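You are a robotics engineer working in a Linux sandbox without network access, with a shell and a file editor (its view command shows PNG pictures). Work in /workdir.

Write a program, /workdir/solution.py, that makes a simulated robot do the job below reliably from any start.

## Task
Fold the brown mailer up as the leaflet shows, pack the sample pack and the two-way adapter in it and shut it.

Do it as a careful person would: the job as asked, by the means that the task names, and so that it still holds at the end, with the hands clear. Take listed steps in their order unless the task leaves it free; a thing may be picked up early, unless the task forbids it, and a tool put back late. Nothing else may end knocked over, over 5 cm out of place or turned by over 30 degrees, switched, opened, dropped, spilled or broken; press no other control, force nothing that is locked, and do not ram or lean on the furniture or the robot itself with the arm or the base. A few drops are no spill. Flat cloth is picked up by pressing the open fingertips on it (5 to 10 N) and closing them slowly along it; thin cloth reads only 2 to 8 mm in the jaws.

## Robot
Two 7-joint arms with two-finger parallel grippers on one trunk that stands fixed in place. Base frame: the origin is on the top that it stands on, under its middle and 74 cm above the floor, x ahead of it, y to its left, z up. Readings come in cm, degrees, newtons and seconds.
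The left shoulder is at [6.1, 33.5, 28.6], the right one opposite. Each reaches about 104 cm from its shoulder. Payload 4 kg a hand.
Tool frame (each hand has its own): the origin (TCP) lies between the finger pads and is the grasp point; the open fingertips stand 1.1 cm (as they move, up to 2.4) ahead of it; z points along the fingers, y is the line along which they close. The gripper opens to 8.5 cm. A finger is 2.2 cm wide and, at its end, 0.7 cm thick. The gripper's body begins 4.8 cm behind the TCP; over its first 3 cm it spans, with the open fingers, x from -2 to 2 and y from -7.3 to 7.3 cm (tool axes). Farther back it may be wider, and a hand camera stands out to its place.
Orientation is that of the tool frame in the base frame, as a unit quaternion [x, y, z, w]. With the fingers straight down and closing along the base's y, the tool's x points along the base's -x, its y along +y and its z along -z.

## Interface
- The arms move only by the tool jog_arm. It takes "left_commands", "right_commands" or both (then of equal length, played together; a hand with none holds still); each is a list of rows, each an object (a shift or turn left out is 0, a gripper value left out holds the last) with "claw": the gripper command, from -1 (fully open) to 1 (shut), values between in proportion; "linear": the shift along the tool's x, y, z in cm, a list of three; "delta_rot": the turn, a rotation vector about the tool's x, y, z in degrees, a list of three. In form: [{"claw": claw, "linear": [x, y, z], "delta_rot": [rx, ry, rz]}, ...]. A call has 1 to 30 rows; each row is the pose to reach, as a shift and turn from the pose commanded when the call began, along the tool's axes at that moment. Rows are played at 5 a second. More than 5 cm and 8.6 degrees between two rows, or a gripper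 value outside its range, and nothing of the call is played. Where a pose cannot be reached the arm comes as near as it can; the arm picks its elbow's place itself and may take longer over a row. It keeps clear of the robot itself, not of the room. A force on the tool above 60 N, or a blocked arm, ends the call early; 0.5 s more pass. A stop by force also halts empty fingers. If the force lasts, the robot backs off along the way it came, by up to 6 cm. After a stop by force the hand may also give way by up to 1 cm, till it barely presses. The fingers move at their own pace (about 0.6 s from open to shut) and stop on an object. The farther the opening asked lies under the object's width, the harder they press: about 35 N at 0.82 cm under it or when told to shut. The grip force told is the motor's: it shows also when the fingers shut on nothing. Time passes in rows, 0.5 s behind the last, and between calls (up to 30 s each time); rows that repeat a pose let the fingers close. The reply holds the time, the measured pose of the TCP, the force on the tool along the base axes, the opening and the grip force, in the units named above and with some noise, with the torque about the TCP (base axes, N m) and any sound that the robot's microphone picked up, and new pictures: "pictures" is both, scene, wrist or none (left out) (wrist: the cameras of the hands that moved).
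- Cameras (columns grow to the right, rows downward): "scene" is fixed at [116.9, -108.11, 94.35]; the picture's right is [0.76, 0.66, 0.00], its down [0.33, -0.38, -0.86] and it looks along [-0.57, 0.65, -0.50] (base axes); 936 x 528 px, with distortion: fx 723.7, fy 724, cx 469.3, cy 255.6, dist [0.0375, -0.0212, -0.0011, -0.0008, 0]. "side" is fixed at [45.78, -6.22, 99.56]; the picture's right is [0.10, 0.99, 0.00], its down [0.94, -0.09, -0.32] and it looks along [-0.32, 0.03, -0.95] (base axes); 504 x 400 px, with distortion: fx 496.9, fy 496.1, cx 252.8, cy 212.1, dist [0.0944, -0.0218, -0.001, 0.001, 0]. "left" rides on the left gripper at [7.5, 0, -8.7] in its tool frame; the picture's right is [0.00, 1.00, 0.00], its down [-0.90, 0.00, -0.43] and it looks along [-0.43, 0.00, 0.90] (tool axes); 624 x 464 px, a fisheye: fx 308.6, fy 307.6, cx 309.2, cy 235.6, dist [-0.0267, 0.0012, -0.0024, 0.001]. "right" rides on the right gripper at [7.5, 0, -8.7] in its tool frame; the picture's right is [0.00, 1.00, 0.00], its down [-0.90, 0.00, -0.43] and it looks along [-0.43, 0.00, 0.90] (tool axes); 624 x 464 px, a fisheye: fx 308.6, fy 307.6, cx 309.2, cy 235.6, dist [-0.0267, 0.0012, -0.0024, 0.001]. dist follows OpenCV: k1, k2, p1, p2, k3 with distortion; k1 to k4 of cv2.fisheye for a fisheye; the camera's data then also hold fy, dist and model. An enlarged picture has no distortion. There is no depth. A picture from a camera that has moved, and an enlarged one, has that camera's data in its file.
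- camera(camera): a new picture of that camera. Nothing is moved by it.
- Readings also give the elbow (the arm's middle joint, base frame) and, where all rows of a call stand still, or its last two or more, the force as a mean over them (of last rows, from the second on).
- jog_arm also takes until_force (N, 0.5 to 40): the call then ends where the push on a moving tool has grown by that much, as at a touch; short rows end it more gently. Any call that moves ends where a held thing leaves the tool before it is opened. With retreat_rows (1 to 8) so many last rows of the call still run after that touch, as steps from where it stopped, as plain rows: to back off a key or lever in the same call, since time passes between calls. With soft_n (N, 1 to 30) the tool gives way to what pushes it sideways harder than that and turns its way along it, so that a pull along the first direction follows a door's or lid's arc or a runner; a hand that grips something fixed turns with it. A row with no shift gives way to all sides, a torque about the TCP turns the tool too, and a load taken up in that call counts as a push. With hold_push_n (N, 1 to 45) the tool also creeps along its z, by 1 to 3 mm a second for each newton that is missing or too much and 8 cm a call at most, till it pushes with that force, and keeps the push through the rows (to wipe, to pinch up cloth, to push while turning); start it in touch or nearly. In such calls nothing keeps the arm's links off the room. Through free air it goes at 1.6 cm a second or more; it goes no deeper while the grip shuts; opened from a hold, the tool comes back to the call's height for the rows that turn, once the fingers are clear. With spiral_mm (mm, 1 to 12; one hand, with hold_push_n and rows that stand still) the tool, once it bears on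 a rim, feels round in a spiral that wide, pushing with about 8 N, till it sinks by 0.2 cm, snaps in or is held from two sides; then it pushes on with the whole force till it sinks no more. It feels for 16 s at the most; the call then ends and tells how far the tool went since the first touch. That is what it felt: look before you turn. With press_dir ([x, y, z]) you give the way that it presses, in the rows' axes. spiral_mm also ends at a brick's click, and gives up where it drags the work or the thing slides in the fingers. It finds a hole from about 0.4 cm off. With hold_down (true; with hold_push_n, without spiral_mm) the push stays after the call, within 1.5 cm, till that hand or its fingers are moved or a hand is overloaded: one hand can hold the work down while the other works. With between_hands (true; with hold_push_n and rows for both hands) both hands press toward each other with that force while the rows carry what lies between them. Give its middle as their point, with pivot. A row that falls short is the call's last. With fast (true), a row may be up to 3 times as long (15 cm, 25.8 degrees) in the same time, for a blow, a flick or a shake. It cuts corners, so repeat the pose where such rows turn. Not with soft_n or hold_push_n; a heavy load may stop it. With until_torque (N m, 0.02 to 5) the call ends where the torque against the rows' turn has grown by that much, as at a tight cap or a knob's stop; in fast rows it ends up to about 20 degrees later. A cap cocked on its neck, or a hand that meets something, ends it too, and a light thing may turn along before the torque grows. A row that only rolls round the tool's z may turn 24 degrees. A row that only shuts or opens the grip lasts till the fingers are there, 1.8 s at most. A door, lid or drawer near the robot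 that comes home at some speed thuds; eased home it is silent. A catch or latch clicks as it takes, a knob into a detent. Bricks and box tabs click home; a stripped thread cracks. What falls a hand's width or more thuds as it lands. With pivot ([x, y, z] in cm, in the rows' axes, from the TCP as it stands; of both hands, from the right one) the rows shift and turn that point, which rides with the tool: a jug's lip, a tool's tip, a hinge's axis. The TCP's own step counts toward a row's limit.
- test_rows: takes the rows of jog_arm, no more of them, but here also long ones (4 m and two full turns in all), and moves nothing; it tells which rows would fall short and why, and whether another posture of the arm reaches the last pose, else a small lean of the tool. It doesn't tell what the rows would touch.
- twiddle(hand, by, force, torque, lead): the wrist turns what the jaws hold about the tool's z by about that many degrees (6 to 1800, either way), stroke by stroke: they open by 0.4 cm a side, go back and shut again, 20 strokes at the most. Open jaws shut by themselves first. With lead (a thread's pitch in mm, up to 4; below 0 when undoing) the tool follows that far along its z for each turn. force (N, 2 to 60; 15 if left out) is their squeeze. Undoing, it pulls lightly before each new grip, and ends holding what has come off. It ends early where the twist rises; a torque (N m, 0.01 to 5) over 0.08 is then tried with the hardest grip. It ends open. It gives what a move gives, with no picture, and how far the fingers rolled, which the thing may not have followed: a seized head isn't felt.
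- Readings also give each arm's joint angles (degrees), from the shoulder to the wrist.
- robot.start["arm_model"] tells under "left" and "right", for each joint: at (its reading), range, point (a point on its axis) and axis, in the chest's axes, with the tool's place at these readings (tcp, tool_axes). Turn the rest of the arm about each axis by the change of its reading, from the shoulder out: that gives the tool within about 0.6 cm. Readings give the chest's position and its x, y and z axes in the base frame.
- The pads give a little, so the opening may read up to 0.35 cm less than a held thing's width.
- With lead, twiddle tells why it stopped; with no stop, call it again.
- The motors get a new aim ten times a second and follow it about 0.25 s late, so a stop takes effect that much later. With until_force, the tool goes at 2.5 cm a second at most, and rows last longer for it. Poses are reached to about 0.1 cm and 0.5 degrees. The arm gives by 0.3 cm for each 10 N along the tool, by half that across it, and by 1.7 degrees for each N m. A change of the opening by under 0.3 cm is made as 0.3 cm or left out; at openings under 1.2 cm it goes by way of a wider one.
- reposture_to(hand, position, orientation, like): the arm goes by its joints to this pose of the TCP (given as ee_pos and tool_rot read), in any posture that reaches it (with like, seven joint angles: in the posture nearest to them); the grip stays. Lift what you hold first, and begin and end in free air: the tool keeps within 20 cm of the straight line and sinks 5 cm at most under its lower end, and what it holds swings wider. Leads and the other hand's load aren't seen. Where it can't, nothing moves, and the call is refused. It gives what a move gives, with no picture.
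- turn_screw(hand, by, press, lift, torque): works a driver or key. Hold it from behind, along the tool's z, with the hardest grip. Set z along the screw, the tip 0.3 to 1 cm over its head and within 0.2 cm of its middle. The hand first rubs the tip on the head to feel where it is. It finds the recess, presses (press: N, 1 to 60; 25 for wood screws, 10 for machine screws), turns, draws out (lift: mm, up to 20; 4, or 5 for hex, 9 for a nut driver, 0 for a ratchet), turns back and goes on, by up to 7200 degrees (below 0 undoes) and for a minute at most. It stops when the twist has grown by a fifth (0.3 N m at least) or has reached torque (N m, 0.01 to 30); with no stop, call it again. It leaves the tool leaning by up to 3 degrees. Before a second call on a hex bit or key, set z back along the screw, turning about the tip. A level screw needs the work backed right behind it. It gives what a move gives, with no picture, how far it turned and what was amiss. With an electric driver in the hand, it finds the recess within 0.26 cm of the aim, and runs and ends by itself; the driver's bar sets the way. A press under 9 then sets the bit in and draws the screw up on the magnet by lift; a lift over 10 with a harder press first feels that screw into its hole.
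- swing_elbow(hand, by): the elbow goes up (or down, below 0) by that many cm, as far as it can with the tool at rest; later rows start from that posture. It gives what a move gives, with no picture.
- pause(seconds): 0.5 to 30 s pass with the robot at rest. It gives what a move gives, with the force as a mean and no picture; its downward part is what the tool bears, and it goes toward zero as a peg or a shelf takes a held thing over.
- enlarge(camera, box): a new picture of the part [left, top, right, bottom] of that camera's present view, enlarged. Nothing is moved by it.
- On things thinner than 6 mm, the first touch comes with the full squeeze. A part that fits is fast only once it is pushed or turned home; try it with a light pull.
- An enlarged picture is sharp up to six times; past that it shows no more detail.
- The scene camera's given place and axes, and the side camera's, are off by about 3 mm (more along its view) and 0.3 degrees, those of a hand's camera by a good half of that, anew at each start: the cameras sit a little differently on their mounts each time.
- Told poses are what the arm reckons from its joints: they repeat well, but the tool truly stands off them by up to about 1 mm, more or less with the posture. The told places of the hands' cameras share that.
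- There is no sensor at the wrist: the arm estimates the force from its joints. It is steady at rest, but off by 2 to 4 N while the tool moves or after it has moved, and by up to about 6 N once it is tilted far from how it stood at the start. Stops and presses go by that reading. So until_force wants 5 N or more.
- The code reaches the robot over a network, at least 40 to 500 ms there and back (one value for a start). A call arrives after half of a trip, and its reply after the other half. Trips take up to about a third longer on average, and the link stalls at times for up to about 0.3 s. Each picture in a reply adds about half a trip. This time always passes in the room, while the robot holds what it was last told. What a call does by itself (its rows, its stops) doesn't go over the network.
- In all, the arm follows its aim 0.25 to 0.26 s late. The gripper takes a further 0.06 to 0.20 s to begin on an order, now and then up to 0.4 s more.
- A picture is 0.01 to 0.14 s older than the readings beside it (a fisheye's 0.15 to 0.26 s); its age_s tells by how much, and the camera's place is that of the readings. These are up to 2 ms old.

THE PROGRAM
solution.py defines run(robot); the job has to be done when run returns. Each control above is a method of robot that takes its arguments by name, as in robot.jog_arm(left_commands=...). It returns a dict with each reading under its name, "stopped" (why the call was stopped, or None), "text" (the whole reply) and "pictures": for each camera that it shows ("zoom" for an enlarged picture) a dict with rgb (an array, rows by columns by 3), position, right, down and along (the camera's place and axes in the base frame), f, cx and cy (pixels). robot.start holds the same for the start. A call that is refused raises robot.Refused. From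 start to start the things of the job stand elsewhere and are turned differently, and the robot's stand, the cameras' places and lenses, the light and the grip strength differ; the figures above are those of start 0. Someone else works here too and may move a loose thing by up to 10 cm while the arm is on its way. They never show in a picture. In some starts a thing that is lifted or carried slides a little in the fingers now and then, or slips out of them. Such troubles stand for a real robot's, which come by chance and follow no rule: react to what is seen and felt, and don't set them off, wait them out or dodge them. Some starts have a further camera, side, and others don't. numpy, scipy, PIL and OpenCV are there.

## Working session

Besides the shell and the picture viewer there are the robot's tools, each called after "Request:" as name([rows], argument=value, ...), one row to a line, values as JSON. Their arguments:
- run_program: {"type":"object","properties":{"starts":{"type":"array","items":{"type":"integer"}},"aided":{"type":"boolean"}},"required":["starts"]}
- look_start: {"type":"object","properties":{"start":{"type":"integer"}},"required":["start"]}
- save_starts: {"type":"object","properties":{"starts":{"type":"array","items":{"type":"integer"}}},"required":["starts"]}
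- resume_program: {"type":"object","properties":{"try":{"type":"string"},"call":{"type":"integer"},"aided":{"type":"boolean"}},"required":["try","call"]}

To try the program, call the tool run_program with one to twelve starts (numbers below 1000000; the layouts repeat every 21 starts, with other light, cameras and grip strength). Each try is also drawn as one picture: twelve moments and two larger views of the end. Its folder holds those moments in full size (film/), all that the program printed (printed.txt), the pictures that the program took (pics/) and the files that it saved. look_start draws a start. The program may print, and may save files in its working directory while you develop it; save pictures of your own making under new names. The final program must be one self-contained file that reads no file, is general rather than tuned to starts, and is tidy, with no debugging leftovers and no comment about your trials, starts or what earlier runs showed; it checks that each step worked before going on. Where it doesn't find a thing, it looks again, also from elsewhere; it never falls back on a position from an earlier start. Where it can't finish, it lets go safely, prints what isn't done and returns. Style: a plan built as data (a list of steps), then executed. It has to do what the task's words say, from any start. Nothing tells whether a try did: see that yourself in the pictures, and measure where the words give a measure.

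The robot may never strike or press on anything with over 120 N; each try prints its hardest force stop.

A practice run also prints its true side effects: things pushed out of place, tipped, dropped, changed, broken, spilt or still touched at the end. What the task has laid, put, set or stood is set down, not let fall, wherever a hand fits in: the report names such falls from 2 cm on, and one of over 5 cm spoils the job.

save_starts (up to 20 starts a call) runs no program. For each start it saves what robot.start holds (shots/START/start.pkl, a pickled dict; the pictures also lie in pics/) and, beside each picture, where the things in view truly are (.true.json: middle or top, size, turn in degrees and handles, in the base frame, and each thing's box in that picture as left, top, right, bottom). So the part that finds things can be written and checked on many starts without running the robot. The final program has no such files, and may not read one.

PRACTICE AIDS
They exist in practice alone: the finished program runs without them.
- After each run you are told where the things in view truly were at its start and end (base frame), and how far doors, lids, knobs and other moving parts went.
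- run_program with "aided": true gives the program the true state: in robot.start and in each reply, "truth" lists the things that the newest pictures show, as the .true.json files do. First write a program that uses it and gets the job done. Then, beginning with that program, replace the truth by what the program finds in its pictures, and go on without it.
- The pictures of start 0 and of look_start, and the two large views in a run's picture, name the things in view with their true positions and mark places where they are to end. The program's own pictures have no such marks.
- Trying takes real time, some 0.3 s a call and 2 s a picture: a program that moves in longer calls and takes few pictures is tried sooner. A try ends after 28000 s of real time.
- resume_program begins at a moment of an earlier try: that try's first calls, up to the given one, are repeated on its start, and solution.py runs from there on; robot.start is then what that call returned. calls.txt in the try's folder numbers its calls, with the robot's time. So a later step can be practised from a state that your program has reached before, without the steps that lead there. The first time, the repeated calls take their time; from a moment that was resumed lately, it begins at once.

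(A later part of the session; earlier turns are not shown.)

```bash
cd /workdir && cat src/a_head.py src/c_mot.py && cat build.py xb.py src/z_dbg.py
```

```text
"""Folds a roll-end mailer, packs a sample pack and an adapter in it and shuts it.

Lengths are in cm, angles in degrees, forces in N. A hand is +1 (left) or -1 (right).
The mailer's frame has x along its floor and y toward its lid.
"""
import copy
import re
from collections import namedtuple
from itertools import product

import cv2
import numpy as np
from scipy.spatial import cKDTree
from scipy.spatial.distance import cdist
from scipy.spatial.transform import Rotation

LEFT, RIGHT = 1, -1
HANDS = (LEFT, RIGHT)
HAND_NAME = {LEFT: "left", RIGHT: "right"}


class Failed(Exception):
    """A step did not do what it should."""


def require(condition, complaint):
    if not condition:
        raise Failed(complaint)


# ---------------------------------------------------------------- geometry

def sin(angle):
    return np.sin(np.radians(angle))


def cos(angle):
    return np.cos(np.radians(angle))


def wrap(angle):
    return (angle + 180) % 360 - 180


def heading(angle):
    return np.array([cos(angle), sin(angle)])


def bearing(vector):
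    return np.degrees(np.arctan2(vector[1], vector[0]))


def unit(vectors):
    return vectors / (np.linalg.norm(vectors, axis=-1, keepdims=True) + 1e-12)


def turn(rotvec):
    return Rotation.from_rotvec(np.radians(rotvec)).as_matrix()


def rigid(rotation, shift):
    frame = np.eye(4)
    frame[:3, :3], frame[:3, 3] = rotation, shift
    return frame


def moved(frame, points):
    return np.asarray(points) @ frame[:3, :3].T + frame[:3, 3]


def lifted(points, z):
    return np.c_[points, np.full(len(points), z)]


def grid(xs, ys):
    return np.stack(np.meshgrid(xs, ys, indexing="ij"), -1).reshape(-1, 2)


def rectangle(x0, x1, y0, y1):
    return [(x0, y0), (x1, y0), (x1, y1), (x0, y1)]


def symmetric(half):
    return half + [(-x, y) for x, y in half[::-1]]


def shoulder(hand):
    return np.array([6.0, 33.0 * hand, 28.6])


class Eyes:
    """Takes pictures and keeps the corrections of the cameras' places and colours."""

    def __init__(self, robot, arms):
        self.robot, self.arms = robot, arms
        self.cameras = ["left", "right", "scene"]
        self.forget()

    def forget(self):
        self.mounts = {name: np.zeros(6) for name in self.cameras}
        self.gains = {name: np.ones(3) for name in self.cameras}

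    def views(self, cameras=None):
        return [View(name, self.robot.camera(camera=name)["pictures"][name], self.mounts[name], self.gains[name],
                     robot_balls(self.arms.reading, name)) for name in cameras or self.cameras]

    def balance(self, views):
        self.gains = {name: white_balance([view for view in views if view.name == name]) for name in self.cameras}
        for view in views:
            view.develop(self.gains[view.name])


# ---------------------------------------------------------------- moving
# A pose is [x, y, z of the fingertips, bearing of the hand's camera, lean toward x, lean toward y, opening].

UPPER_ARM, FOREARM = 42.08, 31.43
EASY_POSTURE = [0, 15, 0, 90, 0, 75, 0]


def pose(x, y, z, facing=0., lean=(0., 0.), opening=0.):
    return np.array([x, y, z, facing, *lean, opening], float)


def tool_axes(p):
    return turn([-p[5], p[4], 0]) @ turn([0, 0, p[3]]) @ np.diag([1., -1, -1])


def finger_reach(opening):
    """How far the fingertips stand ahead of the TCP."""
    return np.sqrt(32.5 - (max(opening, 0) / 2 - .6) ** 2) - 3.27


def frame_of(p):
    axes = tool_axes(p)
    return rigid(axes, p[:3] - finger_reach(p[6]) * axes[:, 2])


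def pose_of(frame, like):
    """The pose with this tool frame, with the opening and the winding of the pose `like`."""
    top = -frame[:3, 2]
    lean = unit(top[:2]) * np.degrees(np.arctan2(np.hypot(*top[:2]), top[2]))
    facing = bearing(turn([lean[1], -lean[0], 0]) @ frame[:3, 0])
    tip = frame[:3, 3] - finger_reach(like[6]) * top
    return pose(*tip, like[3] + wrap(facing - like[3]), lean, like[6])


def shifted(p, shift):
    return np.r_[p[:3] + shift, p[3:]]


def raised(p, height):
    return shifted(p, [0, 0, height])


def withdrawn(p, distance):
    return shifted(p, -distance * tool_axes(p)[:, 2])


def opened(p, opening):
    return np.r_[p[:6], opening]


def swung(p, point, rotvec):
    rotation = turn(rotvec)
    return pose_of(rigid(rotation, point - rotation @ point) @ frame_of(p), p)


def by_corner(p):
    """Raises a leaning hand so that the fingertips' lowest corner is at the pose's height."""
    axes = tool_axes(p)
    return raised(p, 1.1 * abs(axes[2, 0]) + (.75 + p[6] / 2) * abs(axes[2, 1]))


def wrist(p):
    lean = np.hypot(*p[4:6])
    return p[:3] + (30.95 + finger_reach(p[6])) * np.r_[unit(p[4:6]) * sin(lean), cos(lean)]


def elbow(hand, p):
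    """Where the elbow is when it points upward."""
    way = wrist(p) - shoulder(hand)
    span, way = np.linalg.norm(way), unit(way)
    along = (UPPER_ARM ** 2 - FOREARM ** 2 + span ** 2) / (2 * span)
    return shoulder(hand) + along * way + np.sqrt(max(UPPER_ARM ** 2 - along ** 2, 0)) * unit([0, 0, 1] - way[2] * way)


def cramp(hand, p):
    """How much nearer to its shoulder the wrist would be than the elbow allows."""
    return 25.3 - np.linalg.norm(wrist(p) - shoulder(hand))


def winding(hand, p):
    """About how far the last joint is turned from its middle."""
    return p[3] - bearing(wrist(p) - shoulder(hand))


def eased(hand, p, way=None):
    """Leans the hand that way, or else away from its shoulder, until the arm is not cramped."""
    p, way = p.copy(), unit((p[:3] - shoulder(hand))[:2]) if way is None else way
    while cramp(hand, p) > 0 and np.hypot(*p[4:6]) < 70:
        p[4:6] += .5 * way
    return p


class Arms:
    """Moves the hands along lists of poses."""

    def __init__(self, robot):
        self.robot, self.reading, self.aim, self.clicks = robot, robot.start, {}, 0
        for hand, name in HAND_NAME.items():
            outward = bearing(self.reading[name + "_ee_pos"] - shoulder(hand))
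            self.aim[hand] = pose(0, 0, 0, outward - hand * self.reading[name + "_joint angles"][6],
                                  opening=min(self.width(hand), 8.5))
        self.settle(HANDS)

    def width(self, hand):
        return self.reading[HAND_NAME[hand] + "_width"]

    def force(self, hand):
        return np.array(self.reading[HAND_NAME[hand] + "_contact_force"])

    def measured(self, hand):
        return pose_of(tool_frame(self.reading, hand), self.aim[hand])

    def settle(self, hands):
        self.aim.update({hand: self.measured(hand) for hand in hands})

    def rows(self, paths, step):
        """Cuts the paths into rows short enough for the arms, played together."""
        paths = {hand: path if isinstance(path, list) else [path] for hand, path in paths.items()}
        rows, last = [], self.aim
        for i in range(max(map(len, paths.values()))):
            goal = {hand: path[min(i, len(path) - 1)] for hand, path in paths.items()}
            changes = [goal[hand] - last[hand] for hand in paths]
            count = int(np.ceil(max(
                max((np.linalg.norm(d[:3]) + .042 * np.hypot(*d[4:6]) + .3 * abs(d[6])) / step,
                    (abs(d[3]) + np.hypot(*d[4:6])) / 8.3, 1) for d in changes)))
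            rows += [{hand: last[hand] + d * (k + 1) / count for hand, d in zip(paths, changes)}
                     for k in range(count)]
            last = goal
        return rows

    def commands(self, rows):
        commands = {}
        for hand in rows[0]:
            undo, rotvec, listed = np.linalg.inv(frame_of(self.aim[hand])), np.zeros(3), []
            for row in rows:
                step = undo @ frame_of(row[hand])
                short = np.degrees(Rotation.from_matrix(step[:3, :3]).as_rotvec())
                rotvec = min(short, short - 360 * unit(short), key=lambda way: np.linalg.norm(way - rotvec))
                listed.append({"linear": step[:3, 3].tolist(), "delta_rot": rotvec.tolist(),
                               "claw": float(np.clip(1 - row[hand][6] / 4.25, -1, 1))})
            commands[HAND_NAME[hand] + "_commands"] = listed
        return commands

    def move(self, paths, step=4.5, dwell=0, holding=False, slack=.9, **options):
        """Plays the paths, past rows that fall short by less than `slack`.

        Returns False where a touch that was asked for ended them.
        """
        rows = self.rows(paths, step)
        rows += rows[-1:] * dwell
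        for _ in range(25):
            widest_turn = max(abs(row[hand] - self.aim[hand])[3:6].sum() for row in rows[:30] for hand in row)
            count = 30 if widest_turn < 170 else 19
            batch, rows = rows[:count], rows[count:]
            self.reading = self.robot.jog_arm(**self.commands(batch), **options)
            self.aim.update(batch[-1])
            stopped, text = self.reading["stopped"], self.reading["text"]
            short = re.search(r"out of reach.*?row (\d+).*?short by ([\d.]+) cm", text)
            self.clicks += text.count("click")
            if stopped or short or "hold_push_n" in options:
                self.settle(paths)
            if stopped and "as was asked" in text:
                return False
            if short:
                require(float(short[2]) < slack, "an arm fell short")
                rows = batch[int(short[1]):] + rows
            elif stopped:
                require("left the tool" in text and not holding, str(stopped))
                rows = batch[int(re.search(r"stopped in row (\d+)", text)[1]):] + rows or batch[-1:]
            if not rows:
                return True
            if stopped or short:
                rows = self.rows({hand: [row[hand] for row in rows] for hand in paths}, max(step, 1.5 * slack))
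        raise Failed("an arm does not get on")

    def uncramped(self, paths, step):
        rows = self.rows(paths, step)
        return {hand: [eased(hand, row[hand]) for row in rows] for hand in paths}

    def travel(self, paths, step=4.4, **options):
        """Moves through free air, leaning away from the shoulder where the way passes near it."""
        self.move(self.uncramped(paths, step), slack=2.5, **options)
        self.settle(paths)

    def reaches(self, hand, path):
        """Whether the arm can follow the path from where it is."""
        rows = self.rows(self.uncramped({hand: path}, 6), 12)
        rows = rows[::-1 - len(rows) // 30][::-1]
        try:
            return "fall short" not in self.robot.test_rows(**self.commands(rows))["text"]
        except self.robot.Refused:
            return False

    def press(self, hand, force, path=None, rows=3):
        """Presses straight down, along the path if there is one, and keeps pressing until the hand is moved."""
        down = tool_axes(self.aim[hand]).T @ [0, 0, -1]
        self.move({hand: path or self.aim[hand]}, step=1.2, dwell=rows,
                  hold_push_n=force, hold_down=True, press_dir=down.tolist())

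    def rise(self, hand, height):
        self.move({hand: raised(self.aim[hand], height)})
        self.settle([hand])

    def lift_elbow(self, hand):
        self.reading = self.robot.swing_elbow(hand=HAND_NAME[hand], by=25)

    def is_tangled(self, hand):
        """Whether the arm's elbow is bent over backward or turned far from pointing up."""
        joints = self.reading[HAND_NAME[hand] + "_joint angles"]
        return joints[1] < 0 or abs(joints[2]) > 55

    def reposture(self, hand):
        tool = frame_of(self.aim[hand])
        self.reading = self.robot.reposture_to(
            hand=HAND_NAME[hand], position=tool[:3, 3].tolist(), like=EASY_POSTURE,
            orientation=Rotation.from_matrix(tool[:3, :3]).as_quat().tolist())
        self.settle([hand])

    def wait(self, seconds):
        self.reading = self.robot.pause(seconds=seconds)

"""build.py final | build.py [last] | build.py RUN FIRST [LAST]"""
import re,os,sys,glob,pickle,numpy as np
a=sys.argv[1:];src=''.join(open(f).read() for f in sorted(glob.glob('src/[a-y]_*.py')))
src=re.sub(r'\n+(# -{20,})',r'\n\n\n\1',src).rstrip('\n')+'\n'
if a!=['final']:
    res,first,last=None,0,None
    if len(a)==1: last=int(a[0])
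    if len(a)>=2:
        n=a[0].split('.');run=glob.glob('runs/%03d_start%s'%(int(n[0]),n[1] if n[1:] else '*'))[0];first=int(a[1]);last=int(a[2]) if len(a)>2 else None
        res=pickle.load(open(run+'/state%02d.pkl'%first,'rb'));print('resume',run[5:],'call',res['n'])
        def pl(v): return {k:pl(x) for k,x in v.items()} if isinstance(v,dict) else v.tolist() if isinstance(v,(np.ndarray,np.generic)) else v
        res=pl(res)
        if int(n[0])<=44: first+=4
        if int(n[0])<=52: first+=2
    src=src.replace('def run(robot)','def run_final(robot)')+open('src/z_dbg.py').read()+f'\nRESUME={res!r}\nNOSIDE={not os.environ.get("SIDE")}\nFIRST,LAST={first},{last}\n'
open('solution.py','w').write(src);compile(src,'solution.py','exec')
"""xb.py FILE RUN.START:STEP:CALL ... : experiment build; FILE defines experiment(job,key)"""
import os,sys,glob,pickle,numpy as np
a=sys.argv[2:];src=''.join(open(f).read() for f in sorted(glob.glob('src/[a-y]_*.py')))
def pl(v): return {k:pl(x) for k,x in v.items()} if isinstance(v,dict) else v.tolist() if isinstance(v,(np.ndarray,np.generic)) else v
R={}
for s in a:
    r,step,call=s.split(':');n=r.split('.');run=glob.glob('runs/%03d_start%s'%(int(n[0]),n[1]))[0]
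    res=pl(pickle.load(open(run+'/state%02d.pkl'%int(step),'rb')))
    call=int(int(call) or res['n']);res['n']=call;res['key']=s
    t=float([l.split()[1] for l in open(run+'/calls.txt') if int(l.split()[0])==call][0]);R[t]=res;print('resume',run[5:],'call',call,'t',t)
src=src.replace('def run(robot)','def run_final(robot)')+open('src/z_dbg.py').read()+f'\nRESUMES={R!r}\nNOSIDE=True\n'+'''
def side(job,hand,tag=''):
    s='right' if hand>0 else 'left';a=job.arms
    O,Tt,I=[_T[s+' '+p]['now'] for p in('outer wall','wall top','inner wall')]
    g=np.radians([O,O+Tt,O+Tt+I])
    log('S',tag,O,Tt,I,'tab %.2f %.2f'%(9.33+np.cos(g)@[6.3,.67,6.48],.15+np.sin(g)@[6.3,.67,6.48]),'z %.2f/%.2f'%(a.measured(hand)[2],a.aim[hand][2]),'F',a.force(hand).round(0),'w',a.width(hand),a.reading[HAND_NAME[hand]+'_grasp_force'],'click' in a.reading['text'])
def run(robot):
    job=_S['job']=Job(_Spy(robot))
    s=RESUMES[min(RESUMES,key=lambda t:abs(t-robot.start['clock']))]
    job.box.state=s['box'];job.folds=s['folds'];job.holds=s['holds'];job.edge=s['edge'];job.table_end=s.get('table_end',s['edge']);job.backdrop=s.get('backdrop');job.lead=s['lead'];job.eyes.mounts={k:np.array(v) for k,v in s['mounts'].items()};job.eyes.cameras=s['cameras'];job.found=s['found'];_S['n']=s['n']
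    for k,v in s['items'].items(): job.items[k].state=v
    job.saved_aim={h:np.array(v) for h,v in s['aim'].items()}
    log('== 0 experiment',s['key'])
    try: experiment(job,s['key'])
    except Failed as e: log('FAILED',e)
    log('END',_changes())
'''+open(sys.argv[1]).read()
open('solution.py','w').write(src);compile(src,'solution.py','exec')

# ======== DEV WRAPPER
import pickle, sys, builtins, time
_L=open('log.txt','w');_T={};_S={'n':0,'look':0,'shown':{},'low':99,'job':None}
def log(*a): _L.write(' '.join(map(str,a))+'\n');_L.flush()
def print(*a): builtins.print(*a);log('!!',*a)
_K={'front':'front wall','back':'back wall','lid':'lid','tuck':'tuck flap','outer':'outer wall','ridge':'wall top','inner':'inner wall','wing':'lid wing','front ear':'front ear','back ear':'back ear'}
def _tn(k): return _K[k] if isinstance(k,str) else ('right ' if k[1]>0 else 'left ')+_K[k[0]]
def _sn(k): return {'front':'fw','back':'bw','lid':'lid','tuck':'tk'}[k] if isinstance(k,str) else {'outer':'O','ridge':'T','inner':'I','wing':'W','front ear':'fe','back ear':'be'}[k[0]]+('L' if k[1]>0 else 'R')
def _who():
    f=sys._getframe(2);n=[]
    while f and f.f_code.co_name!='carry_out':
        if f.f_code.co_name not in('move','travel','call','<listcomp>','views','_look','<lambda>','act'): n.append(f.f_code.co_name)
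        f=f.f_back
    return '<'.join(n[:2])
def _changes():
    out=[]
    for k in _S['job'].box.parts:
        t=_T.get(_tn(k)) if k!='floor' else None
        if t and abs(t['now']-_S['shown'].get(k,0))>1.5: _S['shown'][k]=t['now'];out.append(f"{_sn(k)}={t['now']:.0f}")
    for n in ('brown mailer','sample pack','two-way adapter'):
        if n in _T:
            t=_T[n];v=np.r_[t['centre'],t['yaw']/8,t['tilt']/8]
            if np.abs(v-_S['shown'].get(n,0)).max()>.15: _S['shown'][n]=v;out.append(f"{n[0]}@{t['centre']} {t['yaw']:.0f}/{t['tilt']}".replace(', ',','))
    for n in _T:
        if 'hinge' not in _T[n] and 'now' not in _T[n] and n in('leaflet','masking tape','marker pen'):
            v=np.r_[_T[n]['centre']];o=_S['shown'].setdefault(n,v)
            if np.abs(v-o).max()>.35: _S['shown'][n]=v;out.append(f"MOVED {n}{v}")
    return ' '.join(out)
class _Spy:
    def __init__(s,r): s._r=r;s.start=r.start;s.Refused=r.Refused;s.note(r.start)
    def note(s,r):
        for t in r.get('truth') or []: _T[t['name'].replace('brown mailer ','')]=t
    def __getattr__(s,name):
        def call(**kw):
            _S['n']+=1;r=getattr(s._r,name)(**kw);s.note(r);_S['t']=r.get('clock',_S.get('t',0))
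            if name=='test_rows' and 'fall short' in r['text']: log('. test',r['text'][:4],re.search(r'\(row.*?;.*?;',r['text']+'(row;;')[0][:90])
            if name=='jog_arm':
                ex=[l[:230] for l in r['text'].split('\n') if not l.startswith(('clock','left_','right_','chest','stops so far')) and 'joints allow' not in l]
                f=lambda v:','.join('%.0f'%x for x in v)
                F=[f"{n[0].upper()}F({f(r[n+'_contact_force'])})w{r[n+'_width']:.1f}" for n in('left','right') if n+'_commands' in kw and np.linalg.norm(r[n+'_contact_force'])>5.5 and 'hold_push_n' not in kw]
                low=[f"{n}elbow({f(r[n+'_elbow'])})" for n in('left','right') if n+'_commands' in kw and r[n+'_elbow'][2]<33]
                ch=_changes()
                if ex or F or ch or low: log('*' if [e for e in ex if 'left the tool' not in e and 'click' not in e] or low or 'MOVED' in ch else '.',f"#{_S['n']} t{r['clock']:.0f}",_who(),*F,*low,ch,*[e if 'left the tool' not in e else 'LEFT' for e in ex])
            return r
        return call
def _err(job):
    t=_T.get('brown mailer');b=job.box
    if not t: return 'at %.1f,%.1f,%.1f '%(b['x'],b['y'],b['yaw'])+' '.join(f"{_sn(k)}={b[k]:.0f}" for k in job.folds)
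    e=b.centre-t['centre'][:2]
    return 'err %.2f,%.2f,%.1f '%(*e,wrap(b['yaw']-t['yaw']))+' '.join(f"{_sn(k)}{b[k]-_T[_tn(k)]['now']:+.0f}" for k in job.folds if _tn(k) in _T and abs(b[k]-_T[_tn(k)]['now'])>2.5)
def _dump(job,tag):
    _S['look']+=1
    pickle.dump(dict(tag=tag,views=[(v.name,{**v.picture,'rgb':cv2.imencode('.png',v.picture['rgb'])[1]},v.balls) for v in job.views],mounts=job.eyes.mounts,gains=job.eyes.gains,box=job.box.state,folds=dict(job.folds),truth=dict(_T),items={k:v.state for k,v in job.items.items()}),open('look%03d.pkl'%_S['look'],'wb'))
_look0=Job.look
def _look(job):
    try: return _look0(job)
    finally: _dump(job,_who());log('L',f"{_S['look']} #{_S['n']}",_who(),'s%.2f'%support(job.box,job.views),_err(job))
Job.look=_look
_angle0=Job.angle
def _angle(job,key,ch):
    a=_angle0(job,key,ch);log('A',_sn(key),'%.1f'%a,'true',_T.get(_tn(key),{}).get('now'));return a
Job.angle=_angle
_sight0=Job.sight
def _sight(job,name,views,near=None,**k):
    it=_sight0(job,name,views,near,**k);t=_T.get({'adapter':'two-way adapter'}.get(name,name));keep=job.views;job.views=views;_dump(job,'sight '+name);job.views=keep
    log('I',_S['look'],name,it and '%.1f,%.1f,%.0f s%.2f'%(it['x'],it['y'],it['yaw'],support(it,views)),'true',t and (t['centre'],t['yaw']));return it
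Job.sight=_sight
_cg0=choose_grasp
def choose_grasp(job,item,leans,dest):
    t=time.time();c=_cg0(job,item,leans,dest);log('G',item.name,c and (c[0].hand,round(c[0].facing),c[0].lean,c[1][:4].round().tolist()),'%.0fs'%(time.time()-t));return c
def _state(job): return dict(box=job.box.state,folds=dict(job.folds),holds=dict(job.holds),edge=job.edge,table_end=job.table_end,backdrop=job.backdrop,lead=job.lead,mounts=job.eyes.mounts,gains=job.eyes.gains,cameras=job.eyes.cameras,found=set(job.found),items={k:v.state for k,v in job.items.items()},aim={h:job.arms.aim[h].tolist() for h in HANDS},n=_S['n'])
_co0=carry_out
def carry_out(job,step):
    log('==',PLAN.index(step),step.what,[np.round(job.arms.reading[n+'_joint angles'][:3]).astype(int).tolist() for n in('left','right')],f"#{_S['n']} t{_S.get('t',0):.0f}");pickle.dump(_state(job),open('state%02d.pkl'%PLAN.index(step),'wb'))
    ok=_co0(job,step)
    if step is PLAN[0]: job.views=job.overview;_dump(job,'survey')
    if step is PLAN[0]: log('E %.1f'%(job.edge or 0),_err(job))
    return ok
def run(robot):
    job=_S['job']=Job(_Spy(robot))
    if NOSIDE: job.eyes.cameras=job.eyes.cameras[:3]
    if RESUME:
        s=RESUME;job.box.state=s['box'];job.folds=s['folds'];job.holds=s['holds'];job.edge=s['edge'];job.table_end=s.get('table_end',s['edge']);job.backdrop=s.get('backdrop');job.lead=s['lead'];job.eyes.mounts={k:np.array(v) for k,v in s['mounts'].items()};job.found=s['found'];job.eyes.gains.update({k:np.array(v) for k,v in s.get('gains',{}).items()});_S['n']=s['n']
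        for k,v in s['items'].items(): job.items[k].state=v
        job.arms.aim={h:np.array(v) for h,v in s['aim'].items()}
    for step in PLAN[FIRST:LAST]:
        if not carry_out(job,step) and step.needed: log('FAILED',step.what);break
    else: log('DONE',f"t{_S.get('t',0):.0f}")
    log('END',_changes())
```

```bash
cd /workdir && cat src/b_vis.py
```

```text
# ---------------------------------------------------------------- the things' shapes and colours

def ramp(value, low, high):
    return np.clip((value - low) / (high - low), 0, 1)


def tints(rgb):
    """Brightness, red over blue and green over both, the last two as shares of the whole."""
    red, green, blue = np.moveaxis(rgb, -1, 0)
    total = red + green + blue + 15
    return total / 3, (red - blue) / total, (green - (red + blue) / 2) / total


def is_card(rgb):
    light, warm, green = tints(rgb)
    return ramp(warm, .05, .10) * ramp(green, -.04, -.02) * ramp(green, .07, .05) * ramp(light, 30, 45)


def is_blue(rgb):
    light, warm, green = tints(rgb)
    return ramp(warm, -.10, -.18) * ramp(green, .07, .04) * ramp(light, 25, 40)


def is_white(rgb):
    light, warm, green = tints(rgb)
    return ramp(light, 105, 150) * ramp(abs(warm), .10, .07) * ramp(abs(green), .06, .04)


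def is_table(rgb):
    light, warm, green = tints(rgb)
    return ramp(light, 150, 120) * ramp(abs(warm), .10, .07) * ramp(abs(green), .05, .03)


class Part:
    """A convex prism; with a parent, it turns up about a hinge that runs across `outward`."""

    def __init__(self, outline, top=.3, bottom=0., parent=None, hinge=(0, 0), outward=(1, 0)):
        corners = cv2.convexHull(np.float32(outline))[:, 0].astype(float)
        sides = np.roll(corners, -1, 0) - corners
        normals = unit(sides[:, ::-1] * [1, -1])
        self.parent, self.corners = parent, corners
        self.hinge, self.axis = np.r_[hinge, .15], np.array([outward[1], -outward[0], 0])
        self.normals = np.r_[lifted(normals, 0), [[0, 0, 1], [0, 0, -1]]]
        self.offsets = np.r_[(normals * corners).sum(1), top, -bottom]
        lines = [(np.r_[a, z], np.r_[b, 0]) for a, b in zip(corners, sides) for z in (bottom, top)]
        lines += [(np.r_[a, bottom], np.array([0, 0, top - bottom])) for a in corners]
        rim = [(a + b * (k + .5) / n, unit(b)) for a, b in lines
               for n in [int(np.linalg.norm(b) / .7)] for k in range(n)]
        self.rim, self.tangents = map(np.array, zip(*rim))
        face = lifted(grid(*[np.arange(a + .6, b, 1.1) for a, b in zip(corners.min(0), corners.max(0))]), top)
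        self.face = face[(face @ self.normals[:-2].T < self.offsets[:-2] - .35).all(1)]

    def hit(self, origin, rays, limit):
        speed, room = rays @ self.normals.T, self.offsets - self.normals @ origin
        with np.errstate(divide="ignore", invalid="ignore"):
            reach = room / speed
        enter = np.where(speed < 0, reach, 0).max(1)
        leave = np.where(speed >= 0, reach, np.inf).min(1)
        return enter < np.minimum(leave, limit)


def mailer_parts():
    parts = {
        "floor": Part(rectangle(-9.33, 9.33, -5.9, 5.9)),
        "front": Part(rectangle(-9, 9, -12.2, -5.9), parent="floor", hinge=(0, -5.9), outward=(0, -1)),
        "back": Part(rectangle(-9, 9, 5.9, 12.2), parent="floor", hinge=(0, 5.9), outward=(0, 1)),
        "lid": Part(rectangle(-8.25, 8.25, 12.2, 23.63), parent="back", hinge=(0, 12.2), outward=(0, 1)),
        "tuck": Part(symmetric([(7.75, 23.63), (7.75, 27.35), (7.16, 28.76), (5.75, 29.35)]),
                     parent="lid", hinge=(0, 23.63), outward=(0, 1)),
    }
    ear = [(9, 6.2), (14.1, 6.2), (14.4, 6.5), (14.4, 10.4), (11.95, 11.75), (9, 12.03)]
    wing = [(8.25, 23.05), (13.6, 21.1), (13.6, 17.4), (12.05, 14.74), (10.67, 13.4), (9.28, 12.6), (8.25, 12.43)]
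    for h in HANDS:
        for name, outline, parent, hinge in (
                ("front ear", [(x, -y) for x, y in ear], "front", 9),
                ("back ear", ear, "back", 9),
                ("wing", wing, "lid", 8.25),
                ("outer", rectangle(9.33, 15.63, -6.1, 6.1), "floor", 9.33),
                ("ridge", rectangle(15.63, 16.3, -5.9, 5.9), ("outer", h), 15.63),
                ("inner", [(16.3, -5.63), (22.45, -5.35), (22.45, 5.35), (16.3, 5.63)], ("ridge", h), 16.3)):
            parts[name, h] = Part([(h * x, y) for x, y in outline],
                                  parent=parent, hinge=(h * hinge, 0), outward=(h, 0))
    return parts


class Thing:
    """A shape with a colour. Its state holds its place and the angle of each hinge."""

    def __init__(self, name, parts, colour):
        self.name, self.parts, self.colour = name, parts, colour
        self.state = dict.fromkeys(["x", "y", "z", "yaw", "pitch"] + [k for k in parts if parts[k].parent], 0.)

    def __getitem__(self, key):
        return self.state[key]

    def varied(self, changes):
        other = copy.copy(self)
        other.state = {**self.state, **changes}
        return other

    def at(self, x, y, yaw):
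        return self.varied({"x": x, "y": y, "yaw": yaw})

    @property
    def centre(self):
        return np.array([self["x"], self["y"]])

    @property
    def place(self):
        return np.array([self["x"], self["y"], self["yaw"]])

    def frames(self):
        rotation = turn([0, 0, self["yaw"]]) @ turn([0, self["pitch"], 0])
        frames = {None: rigid(rotation, [self["x"], self["y"], self["z"]])}
        for key, part in self.parts.items():
            swing = turn(part.axis * self.state.get(key, 0))
            frames[key] = frames[part.parent] @ rigid(swing, part.hinge - swing @ part.hinge)
        return frames

    def points(self, kind, keys=None):
        frames = self.frames()
        return np.concatenate([moved(frames[k], getattr(self.parts[k], kind)) for k in keys or self.parts])

    def tangents(self):
        frames = self.frames()
        return np.concatenate([p.tangents @ frames[k][:3, :3].T for k, p in self.parts.items()])

    def hit(self, origin, targets, limit=np.inf):
        """Whether the rays from the origin through the targets meet the thing; the targets are at 1."""
        frames, found = self.frames(), np.zeros(len(targets), bool)
        for key, part in self.parts.items():
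            rotation, shift = frames[key][:3, :3], frames[key][:3, 3]
            found |= part.hit((origin - shift) @ rotation, (targets - origin) @ rotation, limit)
        return found

    def branch(self, key):
        """The part and all that hang on it."""
        return [key] + [k for child, p in self.parts.items() if p.parent == key for k in self.branch(child)]


# ---------------------------------------------------------------- seeing

TABLE_GREY, CARD_BROWN = 58, 72


def white_balance(views):
    """The gains that make the table grey in one camera's views. It is the darkest thing near the robot."""
    colours = np.concatenate([view.near_table() for view in views])
    if len(colours) < 100:
        return np.ones(3)
    darkest = colours[np.argsort(colours.sum(1))][len(colours) // 20:len(colours) // 4].mean(0)
    return np.clip(darkest.mean() / darkest, .8, 1.25)


class View:
    """One picture with its camera, corrected by `mount` and `gains`, and the balls that stand for the robot in it."""

    def __init__(self, name, picture, mount, gains, balls):
        self.name, self.picture, self.balls, self.screens = name, picture, balls, []
        self.place(mount)
        self.develop(gains)

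    def develop(self, gains):
        """Takes the colour cast out, and brings an underexposed scene picture up to the table's usual grey."""
        rgb = self.picture["rgb"]
        self.rgb = np.float32(rgb * gains ** ramp(rgb, 255., 215.))
        table = self.near_table() if self.name == "scene" else []
        grey = np.percentile(table.mean(1), 35) if len(table) > 50 else TABLE_GREY
        if grey < .7 * TABLE_GREY:
            self.rgb *= TABLE_GREY / max(grey, 8)

    def near_table(self):
        """The colours seen on the table near the robot."""
        points = lifted(grid(np.arange(6, 28), np.arange(-48, 49, 2)), 0)
        return self.colours(points)[self.sees(points)]

    def past(self, screen):
        """The same view, blind to what a known thing hides."""
        other = copy.copy(self)
        other.screens = self.screens + [screen]
        return other

    def place(self, mount):
        axes = np.array([self.picture[k] for k in ("right", "down", "along")])
        self.origin = self.picture["position"] + mount[:3] @ axes
        self.axes = turn(mount[3:]).T @ axes

    def pixels(self, points):
        lens = self.picture
        x, y, z = np.moveaxis((points - self.origin) @ self.axes.T, -1, 0)
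        k = lens.get("dist")
        if lens.get("model") == "fisheye":
            radius = np.hypot(x, y) + 1e-9
            angle = np.minimum(np.arctan2(radius, z), 1.5)
            scale = angle * np.polyval([*k[3::-1], 1], angle ** 2) / radius
            a, b = x * scale, y * scale
        else:
            a, b = np.clip([x, y] / np.maximum(z, 1e-3), -1.2, 1.2)
            if k is not None:
                r2 = a * a + b * b
                scale = np.polyval([k[4], k[1], k[0], 1], r2)
                a, b = (a * scale + 2 * k[2] * a * b + k[3] * (r2 + 2 * a * a),
                        b * scale + 2 * k[3] * a * b + k[2] * (r2 + 2 * b * b))
        return lens["f"] * a + lens["cx"], lens.get("fy", lens["f"]) * b + lens["cy"]

    def colours(self, points):
        u, v = (np.float32(c).reshape(len(points), -1) for c in self.pixels(points))
        return cv2.remap(self.rgb, u, v, cv2.INTER_LINEAR).reshape(points.shape)

    def sees(self, points):
        """Whether the points are in the picture and not behind the robot."""
        u, v = self.pixels(points)
        rows, columns = self.rgb.shape[:2]
        seen = (u > 6) & (u < columns - 7) & (v > 6) & (v < rows - 7)
        if self.picture.get("model") == "fisheye":
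            seen &= np.hypot(u - columns / 2, v - rows / 2) < .48 * columns
        rays, centres = points[seen] - self.origin, self.balls[:, :3] - self.origin
        along = unit(rays) @ centres.T
        nearest = np.clip(along, 0, np.linalg.norm(rays, axis=1)[:, None])
        misses = (centres ** 2).sum(1) - 2 * nearest * along + nearest ** 2
        seen[seen] = (misses > self.balls[:, 3] ** 2).all(1)
        for screen in self.screens:
            seen[seen] = ~screen.hit(self.origin, points[seen], .98)
        return seen

    def outline(self, thing):
        """The visible points of the thing's silhouette: their indices, places and outward normals."""
        points = thing.points("rim")
        index = np.flatnonzero(self.sees(points))
        points = points[index]
        normals = unit(np.cross(points - self.origin, thing.tangents()[index]))
        normals[thing.hit(self.origin, points + .03 * normals)] *= -1
        keep = thing.hit(self.origin, points - .25 * normals)
        for distance in (.03, .35, .7):
            keep &= ~thing.hit(self.origin, points + distance * normals)
        return index[keep], points[keep], normals[keep]

    def edges(self, thing, reach):
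        """For each silhouette point, how far out the picture shows the edge, and how surely."""
        index, points, normals = self.outline(thing)
        if len(index) < 4:
            return index[:0], points[:0], normals[:0], np.zeros(0), np.zeros(0)
        pixel = np.linalg.norm(points - self.origin, axis=1) / self.picture["f"]
        count = int(min(reach / np.median(pixel), 40)) + 6
        offsets = np.arange(-count, count + 1) * pixel[:, None]
        colours = self.colours(points[:, None] + offsets[..., None] * normals[:, None])
        inside = cv2.blur(thing.colour(cv2.blur(colours, (3, 1))), (2, 1))
        gate = inside[:, 2:-5] * (1 - inside[:, 6:-1])
        slope = np.linalg.norm(colours[:, 2:] - colours[:, :-2], axis=-1)
        merit = gate * slope[:, 3:-2] / (1 + (offsets[:, 4:-3] / reach) ** 2)
        rows, best = np.arange(len(index)), merit.argmax(1)
        around = np.stack([slope[rows, best + 3 + k] for k in range(-2, 3)], 1) ** 2 + 1e-6
        offset = offsets[rows, best + 4] + pixel * (around @ np.arange(-2, 3)) / around.sum(1)
        return index, points, normals, offset, gate[rows, best] * ramp(slope[rows, best + 3], 5, 20)


def evidence(views, colour, points):
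    """For each point: in how many views it has the colour, and in how many it plainly has not."""
    has, lacks = np.zeros((2, len(points)))
    for view in views:
        seen = view.sees(points)
        if seen.any():
            match = colour(view.colours(points[seen]))
            has[seen] += match
            lacks[seen] += 1 - match
    return has, lacks


def search(thing, views, xs, ys, yaws, ring=False, keep=1):
    """The places, on a grid of 1 cm, where the thing's colour best fills its shape."""
    shape = thing.at(0, 0, 0)
    inner = shape.points("face")
    inner = inner[::1 + len(inner) // 400]
    outer = np.zeros((0, 3))
    if ring:
        outer = grid(np.arange(-30, 31), np.arange(-30, 35)).astype(float)
        gap = np.linalg.norm(outer[:, None] - shape.points("rim")[:, :2], axis=-1).min(1)
        outer = lifted(outer, inner[:, 2].min() * .7)
        outer = outer[(gap > 1.5) & (gap < 2.6) & ~shape.hit(np.array([0, 0, 1e4]), outer)]
    points, signs = np.r_[inner, outer], np.r_[np.ones(len(inner)), -np.ones(len(outer))]
    margin = int(np.linalg.norm(points[:, :2], axis=1).max()) + 2
    xs, ys = (np.arange(int(a) - margin, int(b) + margin + 1) for a, b in (xs, ys))
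    levels, layers = np.round(points[:, 2] / 1.5), []
    for level in np.unique(levels):
        for sign in np.unique(signs[levels == level]):
            chosen = points[(levels == level) & (signs == sign)]
            has, lacks = evidence(views, thing.colour, lifted(grid(xs, ys), chosen[:, 2].mean()))
            worth = has - 1.5 * lacks if sign > 0 else .3 * lacks - has
            layers.append((chosen[:, :2], np.float32(worth / (has + lacks + 1)).reshape(len(xs), len(ys))))
    scores = []
    for yaw in yaws:
        score = 0
        for chosen, worth in layers:
            kernel = np.zeros((2 * margin + 1,) * 2, np.float32)
            cells = np.round(chosen @ turn([0, 0, yaw])[:2, :2].T).astype(int) + margin
            np.add.at(kernel, tuple(cells.T), 1)
            score = score + cv2.matchTemplate(worth, kernel, cv2.TM_CCORR)
        scores.append(score)
    scores, found = np.array(scores), []
    for _ in range(keep):
        k, i, j = np.unravel_index(scores.argmax(), scores.shape)
        found.append(thing.at(xs[margin + i], ys[margin + j], yaws[k]))
        scores[:, max(i - 5, 0):i + 6, max(j - 5, 0):j + 6] = -np.inf
    return found


def fit(thing, views, doubts, mounts=None, reaches=(2, 1.2, .7, .4, .3)):
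    """Pulls the thing's silhouette onto the edges in the pictures.

    `doubts` names the free entries of its state with how far each may be off. With `mounts`,
    the cameras' corrections are found as well and written there.
    """
    keys, names = list(doubts), sorted({view.name for view in views})
    spreads = [doubts[k] for k in keys]
    for name in names:
        size = (1 if name in HAND_NAME.values() else 2) * (.17 if mounts else .04)
        spreads += [size] * 6
    prior = np.diag(np.array(spreads, float) ** -2)
    start, change = thing, np.zeros(len(spreads))
    for reach in reaches:
        rim = thing.points("rim")
        motion = np.stack([thing.varied({k: thing[k] + .01}).points("rim") - rim for k in keys], -1) / .01
        rows, targets, weights = [], [], []
        for view in views:
            index, points, normals, offset, sure = view.edges(thing, reach)
            row = np.zeros((len(index), len(spreads)))
            row[:, :len(keys)] = np.einsum("pi,pik->pk", normals, motion[index])
            first = len(keys) + 6 * names.index(view.name)
            row[:, first:first + 3] = -normals @ view.axes.T
            row[:, first + 3:first + 6] = -np.radians(np.cross(points - view.origin, normals) @ view.axes.T)
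            pixel = np.linalg.norm(points - view.origin, axis=1) / view.picture["f"]
            rows.append(row), targets.append(offset), weights.append(sure / (.1 ** 2 + pixel ** 2))
        rows, targets, weights = np.concatenate(rows), np.concatenate(targets), np.concatenate(weights)
        step = np.zeros(len(spreads))
        for scale in np.array([1, .5, .3, .3]) * reach:
            weighted = rows.T * weights / (1 + ((targets - rows @ step) / scale) ** 2) ** 2
            step = np.linalg.solve(weighted @ rows + prior, weighted @ targets - prior @ change)
        if not mounts:
            step[len(keys):] = 0
        change += step
        thing = start.varied({k: start[k] + change[i] for i, k in enumerate(keys)})
        if mounts:
            for i, name in enumerate(names):
                mounts[name] = mounts[name] + step[len(keys) + 6 * i:][:6]
            for view in views:
                view.place(mounts[view.name])
    return thing


def support(thing, views):
    """The share of the thing's visible silhouette that the pictures bear out."""
    found = [view.edges(thing, .4)[3:] for view in views]
    offset, sure = (np.concatenate(column) for column in zip(*found))
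    return np.sum((sure > .4) & (abs(offset) < .3)) / (len(sure) + 8)


def credit(item, views):
    """How well a block stands out in the pictures: by its edges, its own colour and another one all round it."""
    rim = item.points("rim")
    around = rim + 1.6 * lifted(unit(rim[:, :2] - item.centre), 0)
    around[:, 2] = item["z"]
    has, lacks = evidence(views, item.colour, item.points("face"))
    stray, bare = evidence([view.past(item) for view in views], item.colour, around)
    return (support(item, views) ** .5 * ramp(has.sum() / (has + lacks + .05).sum(), .4, .75)
            * ramp(stray.sum() / (stray + bare + .02).sum(), .3, .1) * ramp((bare > .5).mean(), .25, .65))


def likeliest(thing, views, choices, keys):
    """Of several variations of the thing's state, the one whose parts `keys` best explain the pictures."""
    options = [thing.varied(choice) for choice in choices]
    points = np.concatenate([option.points("face", keys) for option in options])
    points = points[::1 + len(points) // 2500]
    scores = np.zeros(len(options))
    for view in views:
        seen = points[view.sees(points)]
        if len(seen):
            match = 2 * thing.colour(view.colours(seen)) - 1
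            scores += [match @ option.hit(view.origin, seen) for option in options]
    return options[np.flatnonzero(scores >= scores.max() - 2)[0]]


def chain(points, radius):
    """Balls (x, y, z, radius) that cover a line through the points."""
    pieces = [np.linspace(a, b, 2 + int(np.linalg.norm(np.subtract(a, b)) / radius))
              for a, b in zip(points, points[1:])]
    return lifted(np.concatenate(pieces), radius)


def tool_frame(reading, hand):
    name = HAND_NAME[hand]
    return rigid(Rotation.from_quat(reading[name + "_tool_rot"]).as_matrix(), reading[name + "_ee_pos"])


def hand_balls(tool, opening, with_camera=True):
    balls = [chain(moved(tool, [(0, 0, -31), (0, 0, -16)]), 5.2)]
    for side in (1, -1):
        finger = [(0, side * (opening / 2 + .5), 1.2), (0, side * (opening / 2 + 1), -2), (0, side * 5.3, -6)]
        balls += [chain(moved(tool, finger), 1.7), chain(moved(tool, [(0, side * 2, -7), (0, side * 2, -13)]), 3.8)]
    if with_camera:
        balls.append(chain(moved(tool, [(7.5, -3.5, -10.5), (7.5, 3.5, -10.5), (-4, 0, -11)]), 2.8))
    return np.concatenate(balls)


def robot_balls(reading, camera):
    balls = [chain([(0, 0, 2), (0, 0, 10)], 5.5), chain([(0, 0, 10), (0, 0, 90)], 2.5)]
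    for hand, name in HAND_NAME.items():
        tool = tool_frame(reading, hand)
        joints = [shoulder(hand) * [1, 1, 0], shoulder(hand), reading[name + "_elbow"], moved(tool, (0, 0, -31))]
        balls += [chain(joints, 5.6), hand_balls(tool, reading[name + "_width"], camera != name)]
    return np.concatenate(balls)
```

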